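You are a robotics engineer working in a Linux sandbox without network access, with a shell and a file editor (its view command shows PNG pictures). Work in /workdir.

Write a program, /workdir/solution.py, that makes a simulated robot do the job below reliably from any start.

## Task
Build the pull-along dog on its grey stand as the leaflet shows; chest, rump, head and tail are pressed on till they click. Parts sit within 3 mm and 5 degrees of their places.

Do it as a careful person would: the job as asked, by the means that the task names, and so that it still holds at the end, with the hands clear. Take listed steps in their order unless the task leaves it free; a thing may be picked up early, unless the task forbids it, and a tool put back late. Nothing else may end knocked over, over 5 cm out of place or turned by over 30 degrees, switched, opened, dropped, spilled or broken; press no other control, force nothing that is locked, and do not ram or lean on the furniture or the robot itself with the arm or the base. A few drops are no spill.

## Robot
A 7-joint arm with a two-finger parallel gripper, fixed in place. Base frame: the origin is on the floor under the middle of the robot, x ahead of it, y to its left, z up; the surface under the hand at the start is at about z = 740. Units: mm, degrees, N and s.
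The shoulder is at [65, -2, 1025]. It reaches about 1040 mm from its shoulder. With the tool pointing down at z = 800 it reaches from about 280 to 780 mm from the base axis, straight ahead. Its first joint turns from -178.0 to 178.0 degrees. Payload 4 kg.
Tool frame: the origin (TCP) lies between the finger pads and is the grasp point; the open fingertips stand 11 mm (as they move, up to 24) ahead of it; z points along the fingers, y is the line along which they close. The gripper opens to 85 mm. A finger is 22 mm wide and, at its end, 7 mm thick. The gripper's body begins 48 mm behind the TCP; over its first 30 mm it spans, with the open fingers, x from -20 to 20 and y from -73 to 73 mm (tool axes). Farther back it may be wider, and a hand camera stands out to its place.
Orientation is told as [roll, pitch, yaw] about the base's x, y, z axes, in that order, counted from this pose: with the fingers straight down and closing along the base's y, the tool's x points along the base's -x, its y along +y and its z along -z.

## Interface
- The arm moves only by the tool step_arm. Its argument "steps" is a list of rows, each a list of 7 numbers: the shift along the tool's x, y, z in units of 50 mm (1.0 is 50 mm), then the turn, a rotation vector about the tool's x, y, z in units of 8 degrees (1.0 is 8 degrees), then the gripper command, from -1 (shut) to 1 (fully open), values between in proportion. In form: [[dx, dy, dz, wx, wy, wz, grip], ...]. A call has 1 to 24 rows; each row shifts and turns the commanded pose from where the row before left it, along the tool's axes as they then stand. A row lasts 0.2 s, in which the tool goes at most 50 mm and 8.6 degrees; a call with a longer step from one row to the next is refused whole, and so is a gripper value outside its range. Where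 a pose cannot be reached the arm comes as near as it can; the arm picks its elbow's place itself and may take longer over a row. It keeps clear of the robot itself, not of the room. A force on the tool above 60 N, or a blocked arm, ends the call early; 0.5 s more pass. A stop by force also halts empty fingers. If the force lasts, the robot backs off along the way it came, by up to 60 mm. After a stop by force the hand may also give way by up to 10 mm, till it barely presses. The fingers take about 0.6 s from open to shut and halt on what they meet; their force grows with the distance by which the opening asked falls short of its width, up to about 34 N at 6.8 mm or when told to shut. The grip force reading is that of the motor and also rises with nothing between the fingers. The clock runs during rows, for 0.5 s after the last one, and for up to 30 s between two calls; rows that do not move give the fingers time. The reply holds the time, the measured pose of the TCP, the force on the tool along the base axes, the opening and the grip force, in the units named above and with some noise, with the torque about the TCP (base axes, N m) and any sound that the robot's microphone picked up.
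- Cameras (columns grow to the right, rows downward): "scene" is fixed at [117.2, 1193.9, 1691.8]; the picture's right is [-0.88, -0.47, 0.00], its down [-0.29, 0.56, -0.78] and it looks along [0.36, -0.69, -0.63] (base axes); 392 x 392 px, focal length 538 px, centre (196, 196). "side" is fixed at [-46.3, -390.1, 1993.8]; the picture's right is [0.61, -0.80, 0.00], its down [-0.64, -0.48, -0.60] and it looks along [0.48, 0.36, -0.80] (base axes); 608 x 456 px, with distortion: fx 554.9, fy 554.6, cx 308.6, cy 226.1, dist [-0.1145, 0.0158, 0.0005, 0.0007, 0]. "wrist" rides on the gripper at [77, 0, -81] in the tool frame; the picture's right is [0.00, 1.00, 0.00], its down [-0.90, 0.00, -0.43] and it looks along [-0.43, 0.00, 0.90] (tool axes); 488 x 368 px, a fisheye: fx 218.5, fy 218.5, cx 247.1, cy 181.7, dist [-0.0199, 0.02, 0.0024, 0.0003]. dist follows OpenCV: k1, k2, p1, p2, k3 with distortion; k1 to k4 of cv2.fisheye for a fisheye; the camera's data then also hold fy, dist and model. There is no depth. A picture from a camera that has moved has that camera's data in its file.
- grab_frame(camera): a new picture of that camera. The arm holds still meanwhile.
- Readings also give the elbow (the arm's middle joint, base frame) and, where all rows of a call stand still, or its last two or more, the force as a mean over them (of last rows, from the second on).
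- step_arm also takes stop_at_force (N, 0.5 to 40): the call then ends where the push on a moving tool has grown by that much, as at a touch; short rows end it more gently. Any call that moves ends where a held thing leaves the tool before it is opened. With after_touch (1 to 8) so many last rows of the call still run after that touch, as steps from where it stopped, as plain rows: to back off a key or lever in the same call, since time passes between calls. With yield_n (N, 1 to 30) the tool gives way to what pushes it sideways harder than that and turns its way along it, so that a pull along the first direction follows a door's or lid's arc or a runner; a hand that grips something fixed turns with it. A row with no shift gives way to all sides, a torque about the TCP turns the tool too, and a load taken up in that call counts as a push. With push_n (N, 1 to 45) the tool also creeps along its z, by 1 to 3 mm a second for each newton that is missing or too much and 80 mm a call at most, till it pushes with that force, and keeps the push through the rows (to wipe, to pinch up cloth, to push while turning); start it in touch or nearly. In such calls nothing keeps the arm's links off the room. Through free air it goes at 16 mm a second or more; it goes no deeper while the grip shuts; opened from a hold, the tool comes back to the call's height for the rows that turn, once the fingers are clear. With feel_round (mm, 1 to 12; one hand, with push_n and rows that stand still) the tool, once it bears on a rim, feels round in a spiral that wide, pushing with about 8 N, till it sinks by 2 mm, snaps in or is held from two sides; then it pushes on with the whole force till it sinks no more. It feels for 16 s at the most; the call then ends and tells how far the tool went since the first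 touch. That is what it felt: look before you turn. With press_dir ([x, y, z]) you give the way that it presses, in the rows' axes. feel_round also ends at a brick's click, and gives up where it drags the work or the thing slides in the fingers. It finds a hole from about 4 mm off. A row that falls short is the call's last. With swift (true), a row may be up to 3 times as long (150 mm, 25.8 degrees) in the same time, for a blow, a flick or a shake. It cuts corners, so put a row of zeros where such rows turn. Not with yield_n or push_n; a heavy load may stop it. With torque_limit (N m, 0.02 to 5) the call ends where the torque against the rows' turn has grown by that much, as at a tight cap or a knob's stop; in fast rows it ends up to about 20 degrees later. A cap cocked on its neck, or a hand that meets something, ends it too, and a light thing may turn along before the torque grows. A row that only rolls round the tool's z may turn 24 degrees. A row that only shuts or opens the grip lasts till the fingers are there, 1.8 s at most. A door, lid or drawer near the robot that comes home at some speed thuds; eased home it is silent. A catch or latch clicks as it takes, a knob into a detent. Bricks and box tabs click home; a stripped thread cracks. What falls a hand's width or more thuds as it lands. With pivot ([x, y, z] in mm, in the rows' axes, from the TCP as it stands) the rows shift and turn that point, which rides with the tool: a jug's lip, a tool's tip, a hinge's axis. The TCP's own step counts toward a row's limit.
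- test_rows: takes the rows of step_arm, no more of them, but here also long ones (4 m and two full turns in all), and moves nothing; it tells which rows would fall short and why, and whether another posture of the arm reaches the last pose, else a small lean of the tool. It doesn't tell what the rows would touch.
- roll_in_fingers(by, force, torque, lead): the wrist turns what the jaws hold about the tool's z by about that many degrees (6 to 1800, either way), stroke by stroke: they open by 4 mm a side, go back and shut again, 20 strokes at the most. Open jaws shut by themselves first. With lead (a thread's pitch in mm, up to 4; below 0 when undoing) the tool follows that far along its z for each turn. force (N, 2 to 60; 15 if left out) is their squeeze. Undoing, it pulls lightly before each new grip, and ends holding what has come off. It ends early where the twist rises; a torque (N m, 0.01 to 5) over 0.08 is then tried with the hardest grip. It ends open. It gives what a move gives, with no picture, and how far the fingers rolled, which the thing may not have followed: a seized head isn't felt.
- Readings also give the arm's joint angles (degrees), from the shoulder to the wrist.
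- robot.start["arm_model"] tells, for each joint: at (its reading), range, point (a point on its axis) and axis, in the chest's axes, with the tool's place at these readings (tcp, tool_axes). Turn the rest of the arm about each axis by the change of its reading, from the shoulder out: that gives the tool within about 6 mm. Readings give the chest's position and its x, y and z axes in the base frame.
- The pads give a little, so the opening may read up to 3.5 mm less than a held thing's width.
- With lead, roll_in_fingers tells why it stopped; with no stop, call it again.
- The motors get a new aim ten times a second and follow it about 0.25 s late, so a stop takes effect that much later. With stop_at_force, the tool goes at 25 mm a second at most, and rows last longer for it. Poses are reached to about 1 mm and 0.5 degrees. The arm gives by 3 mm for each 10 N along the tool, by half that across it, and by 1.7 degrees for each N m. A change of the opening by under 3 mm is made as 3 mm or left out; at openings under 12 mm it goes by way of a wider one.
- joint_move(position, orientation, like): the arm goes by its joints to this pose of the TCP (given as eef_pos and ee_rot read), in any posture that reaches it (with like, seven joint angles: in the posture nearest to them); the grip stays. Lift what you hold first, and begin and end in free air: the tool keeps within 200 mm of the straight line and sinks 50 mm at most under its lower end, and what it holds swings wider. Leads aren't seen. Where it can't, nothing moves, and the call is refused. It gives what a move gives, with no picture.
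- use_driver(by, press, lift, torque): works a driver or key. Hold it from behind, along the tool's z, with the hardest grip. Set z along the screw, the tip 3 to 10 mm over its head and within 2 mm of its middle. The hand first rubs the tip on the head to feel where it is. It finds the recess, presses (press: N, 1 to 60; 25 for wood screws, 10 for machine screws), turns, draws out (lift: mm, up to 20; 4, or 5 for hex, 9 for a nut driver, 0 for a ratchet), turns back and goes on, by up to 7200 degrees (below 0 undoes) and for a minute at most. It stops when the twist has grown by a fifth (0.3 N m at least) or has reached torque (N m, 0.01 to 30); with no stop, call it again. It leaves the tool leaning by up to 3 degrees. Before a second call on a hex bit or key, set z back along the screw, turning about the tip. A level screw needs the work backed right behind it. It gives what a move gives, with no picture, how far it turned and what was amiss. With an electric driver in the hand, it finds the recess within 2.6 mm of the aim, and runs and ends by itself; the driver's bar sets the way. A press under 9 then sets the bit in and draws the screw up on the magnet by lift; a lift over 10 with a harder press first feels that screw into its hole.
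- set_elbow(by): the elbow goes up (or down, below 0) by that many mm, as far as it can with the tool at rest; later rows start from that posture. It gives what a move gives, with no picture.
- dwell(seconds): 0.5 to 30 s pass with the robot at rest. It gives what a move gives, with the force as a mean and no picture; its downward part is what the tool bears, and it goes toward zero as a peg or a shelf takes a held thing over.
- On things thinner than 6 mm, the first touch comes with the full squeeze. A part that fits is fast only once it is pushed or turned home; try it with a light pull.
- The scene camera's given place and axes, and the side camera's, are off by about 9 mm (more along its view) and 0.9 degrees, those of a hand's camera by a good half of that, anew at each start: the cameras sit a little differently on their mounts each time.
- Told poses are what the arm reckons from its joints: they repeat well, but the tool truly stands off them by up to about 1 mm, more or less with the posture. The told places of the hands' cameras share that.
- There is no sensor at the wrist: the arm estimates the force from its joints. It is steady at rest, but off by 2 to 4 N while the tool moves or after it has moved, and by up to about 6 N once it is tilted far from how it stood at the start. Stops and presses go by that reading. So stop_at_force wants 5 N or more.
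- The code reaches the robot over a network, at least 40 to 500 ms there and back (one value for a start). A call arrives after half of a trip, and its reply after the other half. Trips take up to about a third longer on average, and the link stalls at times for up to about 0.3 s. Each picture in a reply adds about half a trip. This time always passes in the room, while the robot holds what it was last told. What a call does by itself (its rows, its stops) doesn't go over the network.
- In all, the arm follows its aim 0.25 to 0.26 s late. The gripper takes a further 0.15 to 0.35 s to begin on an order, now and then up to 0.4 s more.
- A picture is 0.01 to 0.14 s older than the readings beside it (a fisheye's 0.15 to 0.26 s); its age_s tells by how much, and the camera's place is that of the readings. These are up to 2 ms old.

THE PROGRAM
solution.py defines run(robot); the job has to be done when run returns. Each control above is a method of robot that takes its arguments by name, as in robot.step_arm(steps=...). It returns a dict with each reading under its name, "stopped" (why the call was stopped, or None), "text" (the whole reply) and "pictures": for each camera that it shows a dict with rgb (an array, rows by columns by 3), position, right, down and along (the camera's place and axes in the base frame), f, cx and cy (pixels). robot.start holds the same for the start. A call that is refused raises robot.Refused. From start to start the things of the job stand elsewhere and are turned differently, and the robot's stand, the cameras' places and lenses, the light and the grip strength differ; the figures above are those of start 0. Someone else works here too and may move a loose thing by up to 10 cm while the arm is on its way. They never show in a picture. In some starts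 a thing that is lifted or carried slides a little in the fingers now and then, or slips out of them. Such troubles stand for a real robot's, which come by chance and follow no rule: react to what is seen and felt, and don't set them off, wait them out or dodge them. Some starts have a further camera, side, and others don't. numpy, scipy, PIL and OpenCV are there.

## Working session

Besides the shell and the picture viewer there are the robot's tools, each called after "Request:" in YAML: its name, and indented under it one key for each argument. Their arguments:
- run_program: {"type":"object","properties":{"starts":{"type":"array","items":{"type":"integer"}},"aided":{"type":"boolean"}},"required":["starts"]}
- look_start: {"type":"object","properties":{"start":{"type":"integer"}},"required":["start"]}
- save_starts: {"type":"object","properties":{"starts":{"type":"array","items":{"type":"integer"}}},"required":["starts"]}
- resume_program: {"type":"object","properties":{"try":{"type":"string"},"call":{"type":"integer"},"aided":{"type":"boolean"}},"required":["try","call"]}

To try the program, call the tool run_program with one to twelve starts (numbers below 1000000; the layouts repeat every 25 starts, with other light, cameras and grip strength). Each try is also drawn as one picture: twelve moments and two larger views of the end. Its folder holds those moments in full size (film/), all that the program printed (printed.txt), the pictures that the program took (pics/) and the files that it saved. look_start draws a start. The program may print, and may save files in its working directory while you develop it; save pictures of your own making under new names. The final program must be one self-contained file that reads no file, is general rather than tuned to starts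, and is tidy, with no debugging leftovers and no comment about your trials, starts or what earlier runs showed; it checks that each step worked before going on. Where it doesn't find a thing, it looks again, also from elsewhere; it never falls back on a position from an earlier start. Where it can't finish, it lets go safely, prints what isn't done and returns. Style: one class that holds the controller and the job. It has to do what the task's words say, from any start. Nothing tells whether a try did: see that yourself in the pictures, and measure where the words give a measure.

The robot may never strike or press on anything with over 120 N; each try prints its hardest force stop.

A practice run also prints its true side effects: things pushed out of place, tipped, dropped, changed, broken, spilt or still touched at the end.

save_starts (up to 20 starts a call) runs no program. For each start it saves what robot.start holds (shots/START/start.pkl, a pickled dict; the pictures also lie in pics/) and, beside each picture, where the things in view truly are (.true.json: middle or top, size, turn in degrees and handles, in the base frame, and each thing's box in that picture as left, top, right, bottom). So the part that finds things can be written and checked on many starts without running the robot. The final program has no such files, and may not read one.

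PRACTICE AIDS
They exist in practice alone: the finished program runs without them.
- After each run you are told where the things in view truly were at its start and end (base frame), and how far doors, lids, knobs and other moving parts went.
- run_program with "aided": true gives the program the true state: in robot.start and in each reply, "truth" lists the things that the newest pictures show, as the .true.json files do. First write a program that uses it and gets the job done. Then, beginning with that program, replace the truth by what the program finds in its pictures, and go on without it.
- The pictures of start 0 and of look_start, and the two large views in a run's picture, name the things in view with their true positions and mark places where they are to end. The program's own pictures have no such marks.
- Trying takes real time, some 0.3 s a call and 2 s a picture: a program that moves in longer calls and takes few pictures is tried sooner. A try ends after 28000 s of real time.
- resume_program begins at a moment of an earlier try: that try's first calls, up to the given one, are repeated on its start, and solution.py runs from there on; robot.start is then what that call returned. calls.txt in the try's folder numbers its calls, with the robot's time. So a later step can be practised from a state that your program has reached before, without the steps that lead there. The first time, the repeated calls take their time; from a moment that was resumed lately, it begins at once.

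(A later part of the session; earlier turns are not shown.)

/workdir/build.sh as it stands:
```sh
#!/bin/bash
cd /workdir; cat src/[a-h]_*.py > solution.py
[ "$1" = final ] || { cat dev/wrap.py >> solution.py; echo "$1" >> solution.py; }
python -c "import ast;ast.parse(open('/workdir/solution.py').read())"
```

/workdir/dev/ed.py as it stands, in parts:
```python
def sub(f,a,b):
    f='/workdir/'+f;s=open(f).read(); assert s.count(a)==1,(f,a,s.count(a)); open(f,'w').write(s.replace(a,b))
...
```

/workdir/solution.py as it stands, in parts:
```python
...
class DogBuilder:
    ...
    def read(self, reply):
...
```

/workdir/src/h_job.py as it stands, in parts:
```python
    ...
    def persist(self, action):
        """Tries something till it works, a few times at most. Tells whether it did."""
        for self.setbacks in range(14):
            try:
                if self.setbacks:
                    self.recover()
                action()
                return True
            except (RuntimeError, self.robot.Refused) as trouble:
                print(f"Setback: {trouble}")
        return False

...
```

```bash
cd /workdir && cat src/f_find.py src/g_plan.py
```

```text
    # ------------------------------------------------------------ finding things

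    def blobs(self, views, colour, least):
        """Patches of a colour that nothing known accounts for: (view, ray), the largest first."""
        found = []
        for view in views:
            camera = self.camera(view)
            patch = (view.shares[colour] * view.lit)[::2, ::2] > 0.5
            rays = view.rays[patch] @ camera[:3, :3].T
            met = self.trace(view, rays, self.items + [view.hand])[1]
            patch[patch] = ~np.isin(met, (colour, PAPER, BLACK, SHADE)) & self.on_table(camera[:3, 3], rays)
            patch = cv2.morphologyEx(patch.astype(np.uint8), cv2.MORPH_OPEN, np.ones((2, 2)))
            count, labels = cv2.connectedComponents(patch)
            for label in range(1, count):
                rays = view.rays[labels == label] @ camera[:3, :3].T
                ray = unit(rays.mean(0))
                cell = 2 * (TABLE_Z + 20 - camera[2, 3]) / ray[2] / view.lens["f"]
                place = camera[:3, 3] + ray * cell * view.lens["f"] / 2
                if len(rays) * cell ** 2 > least and self.shows(view, place):
                    found.append((len(rays), view, ray))
        return [(view, ray) for _, view, ray in sorted(found, key=lambda blob: -blob[0])]

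    def window(self, view, centre, half, count):
        """A square of rays round a place, with how much better each colour explains them than what is known."""
        camera = self.camera(view)
        origin, toward = camera[:3, 3], unit(centre - camera[:3, 3])
        right = unit(np.cross(camera[:3, 1], toward))
        grid = np.linspace(-half, half, count)
        rays = unit(centre - origin + grid[:, None] * right + grid[:, None, None] * np.cross(toward, right))
        pixels = to_pixels(view.lens, rays @ camera[:3, :3])
        rays = rays.reshape(-1, 3)
        shares = np.array([sample(s, pixels).ravel() for s in view.shares])
        shares[PAPER] = 1 - shares[TABLE]
        shares[BLACK] = shares[SHADE]
        depth, met = self.trace(view, rays, self.items + [view.hand])
        gains = np.log((0.1 + shares) / (0.1 + shares[met, np.arange(len(met))]))
        gains *= (sample(view.lit, pixels).ravel() > 0.9) & self.on_table(origin, rays) & (met != BLACK)
        distance = np.linalg.norm(centre - origin)
        return SimpleNamespace(origin=origin, rays=rays, gains=gains, shares=shares, depth=depth, distance=distance,
                               pixels=(2 * half / count / distance * view.lens["f"]) ** 2)

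    @staticmethod
    def worth(item, windows):
        """How much better the windows are explained with the thing there, and how much of it has its colour."""
        back = inverse(item.pose)
        gain, shown, agreed = 0.0, 8.0, 8.0
        for w in windows:
            far, colour = cast(apply(back, w.origin), w.rays @ back[:3, :3].T, item.model)
            front = np.flatnonzero((far < w.depth) & w.gains.any(axis=0))
            gain += w.pixels * w.gains[colour[front], front].sum()
            shown += w.pixels * len(front)
            agreed += w.pixels * w.shares[colour[front], front].sum()
        return gain, agreed / shown

    def guesses(self, kind, view, ray, floor, askew):
        """Things of this kind, in the ways it can lie on a floor, laid over the patch that the ray points at."""
        model, origin = MODELS[kind], self.camera(view)[:3, 3]
        corners = corners_of(model)
        middle, radius = (corners.min(0) + corners.max(0)) / 2, np.linalg.norm(np.ptp(corners, axis=0)) / 2
        centre = origin + ray * (floor + 20 - origin[2]) / ray[2]
        if kind == "leaflet":
            offsets = box(range(-120, 121, 40), range(-200, 201, 40), [0])
            return [thing(kind, resting(model, Z, centre + by, yaw)) for by in offsets for yaw in range(-20, 21, 10)]
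        count, margin = 64, 14
        w = self.window(view, centre, radius * count / (count - 2 * margin), count)
        gains = np.float32(np.where(w.depth < w.distance, np.maximum(w.gains, 0), w.gains)).reshape(-1, count, count)
        grid = w.rays.reshape(count, count, 3)
        inner = grid[margin:-margin, margin:-margin]
        ways = list(itertools.product(PARTS[kind].rests if kind in PARTS else [Z], range(0, 360, 15)))
        matches = []
        for up, yaw in ways + list(itertools.product(ALL_WAYS, range(0, 360, 20))) * askew:
            T = resting(model, up, centre, yaw, floor)
            back = inverse(shifted(T, centre - apply(T, middle)))
            _, colours = cast(apply(back, origin), inner.reshape(-1, 3) @ back[:3, :3].T, model)
            colours = colours.reshape(inner.shape[:2])
            score = sum(cv2.matchTemplate(gains[c], np.float32(colours == c), cv2.TM_CCORR)
                        for c in np.unique(colours) if c != TABLE)
            i, j = np.add(np.unravel_index(np.argmax(score), score.shape), count // 2 - margin)
            matches.append((score.max(), T, grid[i - 1, j - 1] + grid[i, j]))
        matches.sort(key=lambda match: -match[0])
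        things = []
        for _, T, toward in matches[:60 if askew else 24]:
            for lift in (0, 7, 14, 21, 28, 35, 45) if askew else (0,):
                at = apply(T, middle)
                things.append(thing(kind, shifted(T, origin + toward * (at[2] + lift - origin[2]) / toward[2] - at)))
                things[-1].askew = askew
        return things

    def identify(self, views, guesses, rivals=()):
        """Fits the likeliest guesses, and the rivals, to the views and gives the best, if it is good enough."""
        middles = np.array([middle_of(item) for item in guesses + list(rivals)])
        centre = np.median(middles, axis=0)
        size = max(np.linalg.norm(np.ptp(corners_of(item.model), axis=0)) for item in guesses + list(rivals))
        half = size / 2 + 15 + np.median(np.linalg.norm(middles - centre, axis=1))
        views = sorted([view for view in views if size > 400 or self.shows(view, centre)],
                       key=lambda view: np.linalg.norm(self.camera(view)[:3, 3] - centre))[:4]
        windows = [self.window(view, centre, half, 90) for view in views]
        chosen = list(rivals)
        for item in sorted(guesses, key=lambda item: -self.worth(item, windows)[0]):
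            twins = (same_pose(item, o, 12, 25) and angle(item.pose[2, :3], o.pose[2, :3]) < 14 for o in chosen)
            if len(chosen) < 8 and not any(twins):
                chosen.append(item)
        best, most = None, 0.0
        for item in chosen:
            reaches = (4 + size / 30, 2 + size / 50, 2.5, 1.5)
            edges = self.fit(views, [([item], FREE if item.askew else LYING)], reaches)[0]
            gain, agreed = self.worth(item, windows)
            space = min([space_between(item.model, item.pose, other.model, other.pose) for other in self.items
                         if not other.held and (item.kind, other.kind) != ("tail", "block")] + [25])
            score = gain * (2 + edges) * np.exp(min(space + 2, 0) / 10)
            if agreed > (0.3 if item in rivals and edges > 0.45 else 0.42) and edges > 0.25 and score > most:
                best = best if best in rivals and same_pose(item, best, 1.5, 4) else item
                most, best.edges, best.score = score, edges, score
        return best

    def recognise(self, views, kinds, view, ray, askew, rivals=()):
        """The thing, of one of the kinds, that a ray points at. With `askew` it may also lean, or lie on the dog."""
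        origin = self.camera(view)[:3, 3]
        trials = [(TABLE_Z, False, rivals)] + [(TABLE_Z, True, ())] * askew
        for floor in (TABLE_Z + 45, TABLE_Z + 90) if askew else ():
            at = origin + ray * (floor + 20 - origin[2]) / ray[2]
            if any(distance_to(i.model, apply(inverse(i.pose), [at]), 45) < 45 for i in self.items if i.built):
                trials.append((floor, True, ()))
        found = []
        for floor, loosely, others in trials:
            guesses = [guess for kind in kinds for guess in self.guesses(kind, view, ray, floor, loosely)]
            found.append(self.identify(views, guesses, others))
        best = max(filter(None, found), key=lambda item: item.score * (0.95 if item.askew else 1), default=None)
        if askew and best is not None and best.askew:
            best = self.identify(views, turned_over(best), [best])
        return found[0] if best and found[0] and same_pose(best, found[0], 3, 12) else best

    def shows(self, view, point, limit=1100):
        """Whether a point is in the picture, clear of the fingers, and neither far nor seen at a grazing angle."""
        camera = self.camera(view)
        pixel, toward = to_pixels(view.lens, apply(inverse(camera), point)), point - camera[:3, 3]
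        return (toward @ toward < limit * max(camera[2, 3] - TABLE_Z, 60)
                and sample(view.lit, pixel[None, None])[0, 0] > 0.9
                and np.isinf(self.trace(view, unit(toward)[None], [view.hand])[0][0]))

    def missing(self):
        return [kind for kind, count in COUNTS.items() if sum(item.kind == kind for item in self.items) < count]

    def search(self, views, askew=False):
        """Looks in the views for whatever is missing."""
        for colour in (GREY, PAPER, ORANGE, RED, BLUE, WOOD, BROWN):
            tried = []
            if colour == BROWN and "tail" in self.missing() and (block := self.find("block")):
                item = self.identify(views, [thing("tail", block.pose @ pose((50 * s, 0, 50))) for s in BOTH])
                self.items += [item] if item else []
            while kinds := [kind for kind in self.missing() if MAIN_COLOUR[kind] == colour]:
                fresh = [(view, ray) for view, ray in self.blobs(views, colour, LEAST_PATCH[colour])
                         if not any(view is seen and angle(ray, before) < 2 for seen, before in tried)]
                if not fresh or len(tried) > 10:
                    break
                tried.append(fresh[0])
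                item = self.recognise(views, kinds, *fresh[0], askew)
                if item is not None:
                    self.items.append(item)

    def loose(self, kind=None):
        return [item for item in self.items
                if item.kind in PARTS and kind in (None, item.kind) and not item.built and not item.held]

    def reidentify(self, views, part, askew=False):
        """Finds a part anew where it was thought to be; it stays the same thing if it lies much as before."""
        self.forget(part)
        middle = middle_of(part)
        view = min(views, key=lambda view: np.linalg.norm(self.camera(view)[:3, 3] - middle))
        ray = unit(middle - self.camera(view)[:3, 3])
        found = self.recognise(views, [part.kind], view, ray, askew, [part])
        if found is not None:
            found.views = views
            self.items.append(found)
        return found

    def inspect(self, part):
        """Looks at a part from all sides, allowing for any way that it may lie or lean."""
        views = self.look_round(middle_of(part), 170)
        return self.reidentify(views, part, askew=True) if views else part

    def presence(self, item, views):
        """How well a thing's colours show where it is thought to be: 1 or more if it seems to be there."""
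        middle, known = middle_of(item), self.items
        near = [view for view in views if self.shows(view, middle, 700)]
        size = np.linalg.norm(np.ptp(corners_of(item.model), axis=0))
        self.forget(item)
        agreed = self.worth(item, [self.window(view, middle, size / 2, 40) for view in near])[1]
        self.items = known
        return agreed / LEAST_AGREED[item.kind]

    def review(self, views, known=None):
        """Checks the loose things against new views. Tells whether any has turned up in a new place."""
        before = list(self.items)
        checked = [(item, self.presence(item, views)) for item in self.loose() + [self.find("block")]
                   if item not in (None, known)]
        self.forget(*[item for item, presence in checked if presence < 1])
        self.search(views)
        for item, presence in checked:
            if 0.4 < presence < 1 and item.kind in self.missing():
                self.items.append(item)
        return not all(any(same_pose(item, old, 8, 15) for old in before) for item in self.items)

    def survey(self, radius=600.0, side=90):
        """Looks over the whole table from above."""
        self.set_gap(OPEN)
        views = []
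        for azimuth in sorted((38, 17, -4, -25, -46), reverse=self.tool[1, 3] > 0):
            self.travel(upright_tool(radius * heading(azimuth) + 1020 * Z, azimuth + side))
            views.append(self.look())
        if self.find("stand") is None:
            self.fit(views, [], (20, 14, 8, 4, 2), mount=MOUNT * (1, 1, 1, 0.01, 0.01, 0.01))
        self.review(views)
        return views

    def explore(self):
        """Looks for what is missing from one side after another."""
        for radius, side in ((600, 90), (560, 270), (480, 180)):
            known, views = list(self.items), self.survey(radius, side)
            self.forget(*[item for item in self.loose() if item not in known and item.edges < 0.55])
            known = list(self.items)
            self.search(views, askew=True)
            for item in self.loose():
                if item not in known:
                    self.inspect(item)
            if not set(self.missing()) & set(PARTS):
                break

    def look_round(self, point, distance, yaws=(90, 180, 270)):
        """Close views of a point from several sides."""
        self.set_gap(OPEN)
        azimuth, views = bearing(point), []
        lean = pose(turn=np.clip((np.hypot(*point[:2]) - 640) / 6, 0, 45) * heading(azimuth - 90))
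        for yaw in sorted(yaws, reverse=self.joints[6] > 0):
            for further, tilt in itertools.product((0, 60), (-15, 0, 20)):
                tool = lean @ upright_tool((0, 0, 0), azimuth + yaw) @ pose(turn=tilt * Y)
                tool = shifted(tool, point - apply(tool, CAMERA_PLACE + (distance + further) * CAMERA_AXIS))
                if postures(tool[None])[1][0] < 8 and self.space_at(tool, OPEN) > 20:
                    self.travel(tool)
                    views.append(self.look())
                    break
        return views

    def calibrate(self, views):
        """Fits the stand, and the camera's seat on its mount, to views from all sides."""
        stand = self.find("stand")
        views = views + self.look_round(middle_of(stand), 220)
        level = LYING * (1, 1, 0.3, 0.2, 0.2, 1)
        if self.fit(views, [([stand], level)], (8, 5, 3, 2, 1.5, 1.5), mount=MOUNT)[0] < 0.5:
            self.forget(stand)
            raise RuntimeError("the stand was not seen well")
        if stand.pose[1, 0] < 0:
            stand.pose = stand.pose @ pose(turn=180 * Z)  # the dog faces the robot's left
        stand.built = True
        for item in self.items:
            if item is not stand:
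                self.fit(views, [([item], LYING / 2)], (3, 2))
        return views[-3:]

    # ------------------------------------------------------------ choosing grasps

    def comfort(self, part, spots):
        """How good places on the table are for a part: roomy, in easy reach and away from the edge."""
        stand = self.find("stand")
        x, y, _ = (spots - stand.pose[:3, 3]).T
        from_edge = np.minimum(x + 375, 635 - np.abs(y + 15))
        room = np.full(len(spots), np.linalg.norm(np.ptp(corners_of(part.model), axis=0)) / 2 + 90)
        for item in self.items:
            if item is not part:
                apart = cKDTree(apply(item.pose, probes_of(item.model))[:, :2]).query(spots[:, :2])[0]
                room = np.minimum(room, apart - (35 if item is stand else 0))
        return room + np.interp(from_edge, (90, 110, 260), (-300, -30, 0)) - 0.1 * np.abs(np.hypot(*spots.T[:2]) - 510)

    def free_spots(self, part):
        """Two good places on the table, not far from the part."""
        here = middle_of(part) if not part.held else self.tool[:3, 3]
        spots = np.array([r * heading(a) for r in range(400, 660, 25) for a in range(-56, 57, 3)])
        merit = self.comfort(part, spots) - 0.06 * np.linalg.norm((spots - here)[:, :2], axis=1)
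        first = spots[np.argmax(merit)]
        return first, spots[np.argmax(merit - 99 * (np.linalg.norm(spots - first, axis=1) < 130))]

    def placings(self, part):
        """The poses in which a part can be let go on the table, and those in which it then comes to rest."""
        let_go = [(resting(part.model, up, spot, yaw), then) for spot in self.free_spots(part)
                  for up, then in PARTS[part.kind].placings for yaw in range(0, 360, 20)]
        return [T for T, _ in let_go], [tipped(part.model, T, then) for T, then in let_go]

    @staticmethod
    def grasp_costs(poses, grasps, widths, costs, care=1, lean=65.0):
        """What each grasp costs with the part at each pose; `care` weighs a poor grip and a tilted hand."""
        tools = np.reshape(poses, (-1, 1, 4, 4)) @ grasps
        x, y, z, height = np.moveaxis(tools[..., 2, :], -1, 0)
        tilt = np.degrees(np.arccos(np.clip(-z, -1, 1)))
        tips = height + z * tip_ahead(widths) - 9 * np.abs(x) - (widths / 2 + 11) * np.abs(y)
        likely = (tilt < lean) & (tips > TABLE_Z + 1.2) & (x > -0.91)  # from under the hand the camera sees badly
        likely[likely] = (tools[likely, 2, :3] @ corners_of(WRIST).T).min(1) + height[likely] > TABLE_Z + 5
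        total = np.full(tilt.shape, np.inf)
        total[likely] = postures(tools[likely])[1] + care * (tilt[likely] / 22) ** 2
        return total + care * costs

    def crowding(self, tool, width, part):
        """What it costs to take or leave a part with the hand there: inf where the hand has no room."""
        back, up = tool @ pose(-BACK_OFF * Z), shifted(tool, 40 * Z)
        space = 8.0
        for T, gap in ((tool, width), (tool, width + 8), (tool @ pose(-20 * Z), width + 8),
                       (shifted(tool, 20 * Z), width), (up, width), (back, OPEN)):
            space = min(space, self.space_at(T, min(gap, OPEN), [part]) - (6 if T is back else 0))
            if space < 1:
                return np.inf
        return (8 - space) ** 2 / 8 + postures(np.array([back, up]))[1].max() / 2

    def plan(self, part, goals=()):
        """The next grasp for a part, on its way to one of the goals or else to a free spot; None if there is none.

        The cheapest chain of grasps and placings is checked for room, link by link, till one holds.
        """
        grasps, widths, _ = choice = grasps_of(part.kind)
        let_go, rests = self.placings(part)
        count = len(rests)
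        poses = [rests + [part.pose], let_go + list(goals)]  # where it is taken, and where it is left
        taking = self.grasp_costs(poses[0], *choice) + 3 * self.setbacks * self.chance.random(len(grasps))
        leaving = self.grasp_costs(let_go, *choice)
        leaving += [[angle(a[2, :3], b[2, :3]) / 4] for a, b in zip(let_go, rests)]
        if goals:
            leaving = np.vstack([leaving, self.grasp_costs(goals, *choice, 4, PARTS[part.kind].lean)])
        costs, checked, known = (taking, leaving), set(), {}
        for _ in range(1500):
            after = np.r_[np.full(count, np.inf if goals else 0.0), np.zeros(len(leaving) - count)]
            onward = (leaving + after[:, None]).min(0)
            for _ in range(4 if goals else 0):
                after[:count] = REGRASP + (taking[:count] + onward).min(1)
                onward = (leaving + after[:, None]).min(0)
            if np.isinf(taking[count] + onward).all():
                break
            chain, at = [], count
            while not chain or goals and at < count:
                grasp = np.argmin(taking[at] + onward)
                chain += [(0, at, grasp), (1, at := np.argmin(leaving[:, grasp] + after), grasp)]
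            if checked.issuperset(chain):
                _, at, grasp = chain[1]
                return SimpleNamespace(grasp=grasps[grasp], width=widths[grasp], target=poses[1][at],
                                       rest=rests[at] if at < count else None, last=len(chain) == 2)
            for side, at, grasp in set(chain) - checked:
                tool = poses[side][at] @ grasps[grasp]
                key = (tool.round(1) + 0.0).tobytes()
                known[key] = known[key] if key in known else self.crowding(tool, widths[grasp], part)
                costs[side][at, grasp] += known[key]
                checked.add((side, at, grasp))
        return None

    def plan_sweep(self, part):
        """Where the shut fingertips are set, behind a part or on top of it, and by how much they then drag it."""
        pads, middle = hand_model(0)[:2], middle_of(part)
        near = [item for item in self.items
                if item is not part and distance_to(item.model, apply(inverse(item.pose), [middle]), 130) < 130]

        def space(model, T):
            return min([space_between(model, T, item.model, item.pose) for item in near] + [25])

        ways = np.array([60 * heading(a) for a in range(0, 360, 15)])
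        gains = self.comfort(part, middle + ways) - self.comfort(part, middle[None])
        least = min(space(part.model, part.pose), 0) - 1
        ways = [(by, gain) for by, gain in zip(ways, gains) if gain > 3
                and all(space(part.model, shifted(part.pose, f * by + Z)) > least for f in (0.1, 0.25, 0.5, 1))]
        best, most = None, -np.inf
        for by, gain in ways * (2500 // max(len(ways), 1)):
            behind, tilt, side, yaw = self.chance.uniform(0, (0.7, 55, 360, 360))
            tool = pose(turn=tilt * heading(side)) @ upright_tool((0, 0, 0), yaw)
            tool = shifted(tool, middle - behind * by - apply(tool, tip_ahead(0) * Z))
            tool = shifted(tool, (TABLE_Z + 4 - apply(tool, corners_of(pads))[:, 2].min()) * Z)
            merit = gain / 4 - tilt / 10 - postures(tool[None])[1][0]
            while merit > most and (lack := -min(space_between(pads, tool, part.model, part.pose),
                                                 space(pads, tool) - 4)) > 0:
                tool, merit = shifted(tool, max(lack, 1) * Z), merit - 2 * max(lack, 1)
            drag = [shifted(tool, f * (1 + behind) * by - 2 * Z) for f in np.linspace(0, 1, 9)]
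            descent = [shifted(tool, 12 * Z) @ pose(-back * Z) for back in (0, 20, BACK_OFF)]
            if (merit > most and any(space_between(pads, T, part.model, part.pose) < -1.5 for T in drag[:4])
                    and all(self.space_at(T, 0, [part]) > 1.5 for T in drag[::2])
                    and all(self.space_at(T, 0) > 3 for T in descent)):
                best, most = (tool, (1 + behind) * by), merit
        return best

    def goal_of(self, number):
        """Where the part of a step belongs, on the dog as far as it is built."""
        _, host, place = STEPS[number]
        built = next((item for item in self.items if item.kind == host and item.built), None)
        return (built.pose if built else self.goal_of([kind for kind, _, _ in STEPS].index(host))) @ place

    def in_the_way(self, number):
        """A loose part that lies where this or a later step goes, or that such a step would shut in."""
        kinds, known = [kind for kind, _, _ in STEPS], self.items
        for item in self.loose():
            toward = (middle_of(item) - self.goal_of(0)[:3, 3]) * (1, 1, 0)
            if np.linalg.norm(toward) > 220:
                continue
            own = max(n for n, kind in enumerate(kinds) if kind == item.kind)
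            ghosts = [thing(kinds[n], self.goal_of(n)) for n in range(number, own)]
            if any(space_between(g.model, g.pose, item.model, item.pose) < 6 for g in ghosts):
                return item
            self.items = [other for other in known if other is item or other not in self.loose()]
            self.items += [thing(g.kind, shifted(g.pose, 6 * unit(toward))) for g in ghosts]
            shut_in = ghosts and self.plan(item) is None
            self.items = known
            if shut_in:
                return item
        return None

    def blocker(self, part, goals):
        """The loose part that most likely keeps the hand from a part or from its goal."""
        def apart(item):
            tree = cKDTree(apply(item.pose, probes_of(item.model)))
            return min(tree.query(apply(T, probes_of(part.model)))[0].min() for T in [part.pose, *goals[:1]])

        near = sorted([item for item in self.loose() if item is not part and apart(item) < 90], key=apart)
        for item in near:
            self.forget(item)
            step = self.plan(part, goals)
            self.items.append(item)
            if step is not None and self.plan(item) is not None:
                return item
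        return next((item for item in near if self.plan(item) is not None), None)
```

```bash
cd /workdir && python - <<'E'
exec(open('/workdir/dev/ed.py').read())
sub('src/h_job.py',"except (RuntimeError, self.robot.Refused) as trouble:","except (RuntimeError, ValueError, self.robot.Refused) as trouble:")
E
rm -rf dev/src034; cp -r src dev/src034; ./build.sh ""; tail -3 solution.py; python dev/unused.py; awk 'length>120' src/*.py; cat src/e_vision.py
```

```text
Dev.press = _press
#FLAGS

unused def run
unused def run
run {'PK'}
unused def __init__
unused def __init__
unused def __getattr__
field identity 216
global _
global _
    # ------------------------------------------------------------ fitting models to pictures

    def make_view(self, picture, tool, gap):
        """A wrist picture, balanced on the table's colour, with what is needed to measure in it."""
        hand = thing("hand", np.eye(4), hand_model(round(gap * 4) / 4))
        hand.held = True
        axes = np.array([picture["right"], picture["down"], picture["along"]], float).T
        told = pose(picture["position"], Rotation.from_matrix(axes).as_matrix())
        view = SimpleNamespace(lens=picture, told=told, tool=tool, gap=gap, hand=hand)
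        rgb = picture["rgb"].astype(np.float32)
        rows, columns = rgb.shape[:2]
        pixels = np.stack(np.meshgrid(np.arange(columns), np.arange(rows)), axis=-1).astype(float)
        view.lit = (np.linalg.norm(pixels - (picture["cx"], picture["cy"]), axis=-1) < 232).astype(np.float32)
        view.lit[:3] = view.lit[-3:] = 0
        view.rays = to_rays(picture, pixels[::2, ::2])
        camera = self.camera(view)
        rays = view.rays[::3, ::3].reshape(-1, 3) @ camera[:3, :3].T
        bare = np.isinf(self.trace(view, rays, self.items + [hand])[0]) & self.on_table(camera[:3, 3], rays)
        colours, lit = rgb[::6, ::6].reshape(-1, 3), view.lit[::6, ::6].ravel() > 0
        colours = colours[lit & bare] if (lit & bare).sum() > 50 else colours[lit]
        bright = colours[colours.sum(1) >= np.percentile(colours.sum(1), 40)]
        unclipped = colours[colours.max(1) < 248]
        if len(unclipped) > 30:
            unclipped = unclipped[unclipped.sum(1) >= np.percentile(unclipped.sum(1), 40)]
        tint = np.median(unit(unclipped if len(unclipped) > 18 else bright), axis=0)
        view.image = rgb / np.maximum(tint * np.median(bright[:, 2]) / tint[2], 1).astype(np.float32)
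        view.shares = colour_shares(view.image)
        return view

    def on_table(self, origin, rays):
        """Which rays end on the table, whose extent is known from the stand on it."""
        x, y, _ = (origin + rays * (TABLE_Z - origin[2]) / np.minimum(rays[:, 2:], -1e-3)).T
        stand = self.find("stand")
        if stand is None:
            return (x > 300) & (x < 900) & (np.abs(y) < 560)
        return (np.abs(x - stand.pose[0, 3] - 25) < 385) & (np.abs(y - stand.pose[1, 3] + 15) < 635)

    def camera(self, view):
        return view.told @ self.mount

    @staticmethod
    def placed(item, view):
        return view.tool @ item.pose if item.held else item.pose

    def trace(self, view, rays, scene):
        """What rays from the camera meet first: (distance, colour)."""
        origin = self.camera(view)[:3, 3]
        nearest, colour = np.full(len(rays), np.inf), np.full(len(rays), TABLE)
        for item in scene:
            back = inverse(self.placed(item, view))
            far, met = cast(apply(back, origin), rays @ back[:3, :3].T, item.model)
            colour = np.where(far < nearest, met, colour)
            nearest = np.minimum(far, nearest)
        return nearest, colour

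    def outline(self, view, item, scene):
        """The points of a thing's outline that show in a view, with the thing's colour at each."""
        camera, T = self.camera(view), self.placed(item, view)
        back = inverse(camera)
        eye = apply(inverse(T), camera[:3, 3])
        rims, inner = [], []
        for s in item.model[:2] if item.kind == "hand" else item.model:
            facing = np.einsum("nki,ni->nk", s.edges[:, 2:], eye - s.edges[:, 0])
            if s.facing is None or s.facing @ unit(eye - s.middle) > 0.3:
                rims.append(s.edges[facing[:, 0] * facing[:, 1] < 0])
                inner += [s.colour] * len(rims[-1])
        rims, inner = np.concatenate(rims), np.array(inner)
        points = apply(T, rims[:, 0])
        far = np.linalg.norm(points - camera[:3, 3], axis=1)
        rays = (points - camera[:3, 3]) / far[:, None]
        along = rims[:, 1] @ T[:3, :3].T
        outward = unit(np.cross(along, rays))
        outward *= np.sign(np.sum(outward * ((rims[:, 2] + rims[:, 3]) @ T[:3, :3].T), axis=1))[:, None]
        pixels = to_pixels(view.lens, apply(back, points))
        slope = np.stack([to_pixels(view.lens, apply(back, points + 0.1 * d)) - pixels for d in (X, Y, Z)], -1) * 10
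        tangent = unit(np.einsum("nij,nj->ni", slope, along))
        normal = tangent[:, ::-1] * (1, -1)
        normal *= np.sign(np.einsum("ni,nij,nj->n", normal, slope, outward))[:, None]
        beside = [unit(rays + outward * px / view.lens["f"]) for px in (0.0, 2.0, -1.5)]
        depth, colour = (a.reshape(3, -1) for a in self.trace(view, np.vstack(beside), scene))
        shows = (depth[0] > far - 1.0) & (colour[1] != inner) & (colour[2] == inner) & (points[:, 2] > TABLE_Z - 3)
        shows &= (depth[1] > far - 6.0) & (sample(view.lit, pixels[None])[0] > 0.9)
        shows &= ~((colour[1] == SHADE) | ((inner == SHADE) & np.isin(colour[1], (TABLE, GREY, BLACK, BROWN))))
        return SimpleNamespace(points=points[shows], pixels=pixels[shows], normal=normal[shows],
                               tangent=tangent[shows], inner=inner[shows],
                               slope=np.einsum("ni,nij->nj", normal, slope)[shows])

    @staticmethod
    def find_edges(view, line, reach):
        """How many pixels outward of each outline point the picture's edge lies, and how clear it is."""
        steps = np.arange(-2 * np.ceil(reach) - 6, 2 * np.ceil(reach) + 7) / 2
        across = line.pixels[:, None] + steps[:, None] * line.normal[:, None]
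        profile = np.mean([sample(view.image, across + t * line.tangent[:, None]) for t in (-1, 0, 1)], axis=0)
        shares = np.array([sample(s, across) for s in view.shares])
        shares[GREY] += 0.5 * shares[BLACK]
        shares[BROWN] += 0.5 * shares[BLACK]
        shares[BLACK] = np.maximum(shares[BLACK], shares[SHADE])
        own = shares[line.inner, np.arange(len(across))]
        step = profile[:, 6:-2] - profile[:, 2:-6]
        strength = np.linalg.norm(step + profile[:, 5:-3] - profile[:, 3:-5], axis=-1) / 2
        change = np.maximum(own[:, :-8], own[:, 1:-7]) - np.minimum(own[:, 8:], own[:, 7:-1])
        darker = np.clip(step.mean(-1) / 0.12, 0, 1)
        change = np.where((line.inner == SHADE)[:, None], darker, np.clip(change, 0, 1))
        peak = (strength[:, 1:-1] >= strength[:, :-2]) & (strength[:, 1:-1] >= strength[:, 2:])
        clear = (np.minimum(strength / 0.12, 1) * np.sqrt(change))[:, 1:-1] * peak
        steps = steps[5:-5]
        best = np.argmax(clear * np.sqrt(strength[:, 1:-1]) / (1 + (steps / reach) ** 2), axis=1)
        n = np.arange(len(best))
        a, b, c = (strength[n, best + k] for k in range(3))
        return steps[best] + 0.25 * np.clip((a - c) / np.minimum(a - 2 * b + c, -1e-6), -1, 1), clear[n, best]

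    def fit(self, views, groups, reaches=(6, 4, 2.5, 1.5, 1.5), mount=None):
        """Moves things so that their outlines lie on the edges in the views.

        A group is (things, spread): the things move as one body, and the spread tells how far
        off they may be (three shifts, three turns; in the tool's axes where they are held).
        With `mount`, such a spread for the camera on its mount, the camera is fitted too.
        Gives for each group the share of its outline that was found.
        """
        moving = [item for items, _ in groups for item in items]
        scene = moving + [item for item in self.items if item not in moving]
        spread = np.concatenate([s for _, s in groups] + [mount if mount is not None else np.full(6, 1e-4)])
        moved, found = np.zeros(len(spread)), None
        for reach in reaches:
            centres = [(tip_ahead(views[0].gap) - 6) * Z if items[0].held else middle_of(items[0])
                       for items, _ in groups]
            measured = []
            for view in views:
                eye = self.camera(view)
                seen = [(g, item) for g, (items, _) in enumerate(groups) for item in items]
                for g, item in seen + ([(-1, view.hand)] if mount is not None else []):
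                    line = self.outline(view, item, scene + [view.hand])
                    if len(line.points) == 0:
                        continue
                    offset, clear = self.find_edges(view, line, reach)
                    row = np.zeros((len(offset), len(spread)))
                    if g >= 0:
                        frame = view.tool if item.held else np.eye(4)
                        arm = line.points - apply(frame, centres[g])
                        row[:, 6 * g:6 * g + 3] = line.slope @ frame[:3, :3]
                        row[:, 6 * g + 3:6 * g + 6] = np.radians(np.cross(arm, line.slope) @ frame[:3, :3])
                    row[:, -6:-3] = -line.slope @ eye[:3, :3]
                    row[:, -3:] = -np.radians(np.cross(line.points - eye[:3, 3], line.slope) @ eye[:3, :3])
                    measured.append((row, offset, clear, np.full(len(offset), g), line.inner))
            if not measured:
                return [0.0] * len(groups)
            rows, offsets, weights, owners, colours = map(np.concatenate, zip(*measured))
            step, prior = np.zeros(len(spread)), spread ** -2.0
            for scale in (reach, reach / 2, reach / 3, reach / 3):
                w = weights / (1 + ((offsets - rows @ step) / scale) ** 2) ** 2 / max(scale, 0.7) ** 2
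                step = np.linalg.solve(rows.T @ (rows * w[:, None]) + np.diag(prior),
                                       rows.T @ (w * offsets) - prior * moved)
            moved += step
            for (items, _), centre, s in zip(groups, centres, step.reshape(-1, 6)):
                for item in items:
                    item.pose = pose(centre + s[:3], s[3:]) @ shifted(item.pose, -centre)
            if mount is not None:
                self.mount = self.mount @ pose(step[-6:-3], step[-3:])
            found = np.minimum(weights * 2, 1) * np.exp(-((offsets - rows @ step) / 1.2) ** 2)
        shares = []
        for g in range(len(groups)):
            mine = owners == g
            parts = [found[mine & (colours == c)] for c in np.unique(colours[mine])]
            worth = [np.sqrt(len(p)) for p in parts]
            shares.append(float(np.average([p.mean() for p in parts], weights=worth)) if mine.sum() > 12 else 0.0)
        return shares
```

```bash
cd /workdir && ./build.sh final && tail -5 solution.py && wc -l solution.py && grep -nE "open\(|pickle|truth|DROP|log\(" solution.py; python -m pyflakes solution.py 2>&1 | head; md5sum solution.py
```

```text
        print(f"Not done: {', '.join(left)}." if left else "The dog is built.")


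def run(robot):
    DogBuilder(robot).build()
1646 solution.py
525:    look = np.stack([(r - g) / total, (g - b) / total, np.log(total / 3)], axis=-1)
915:        gains = np.log((0.1 + shares) / (0.1 + shares[met, np.arange(len(met))]))
python3.13: No module named pyflakes
a7c4a8efbda265116a505ce66349a34f  solution.py
```

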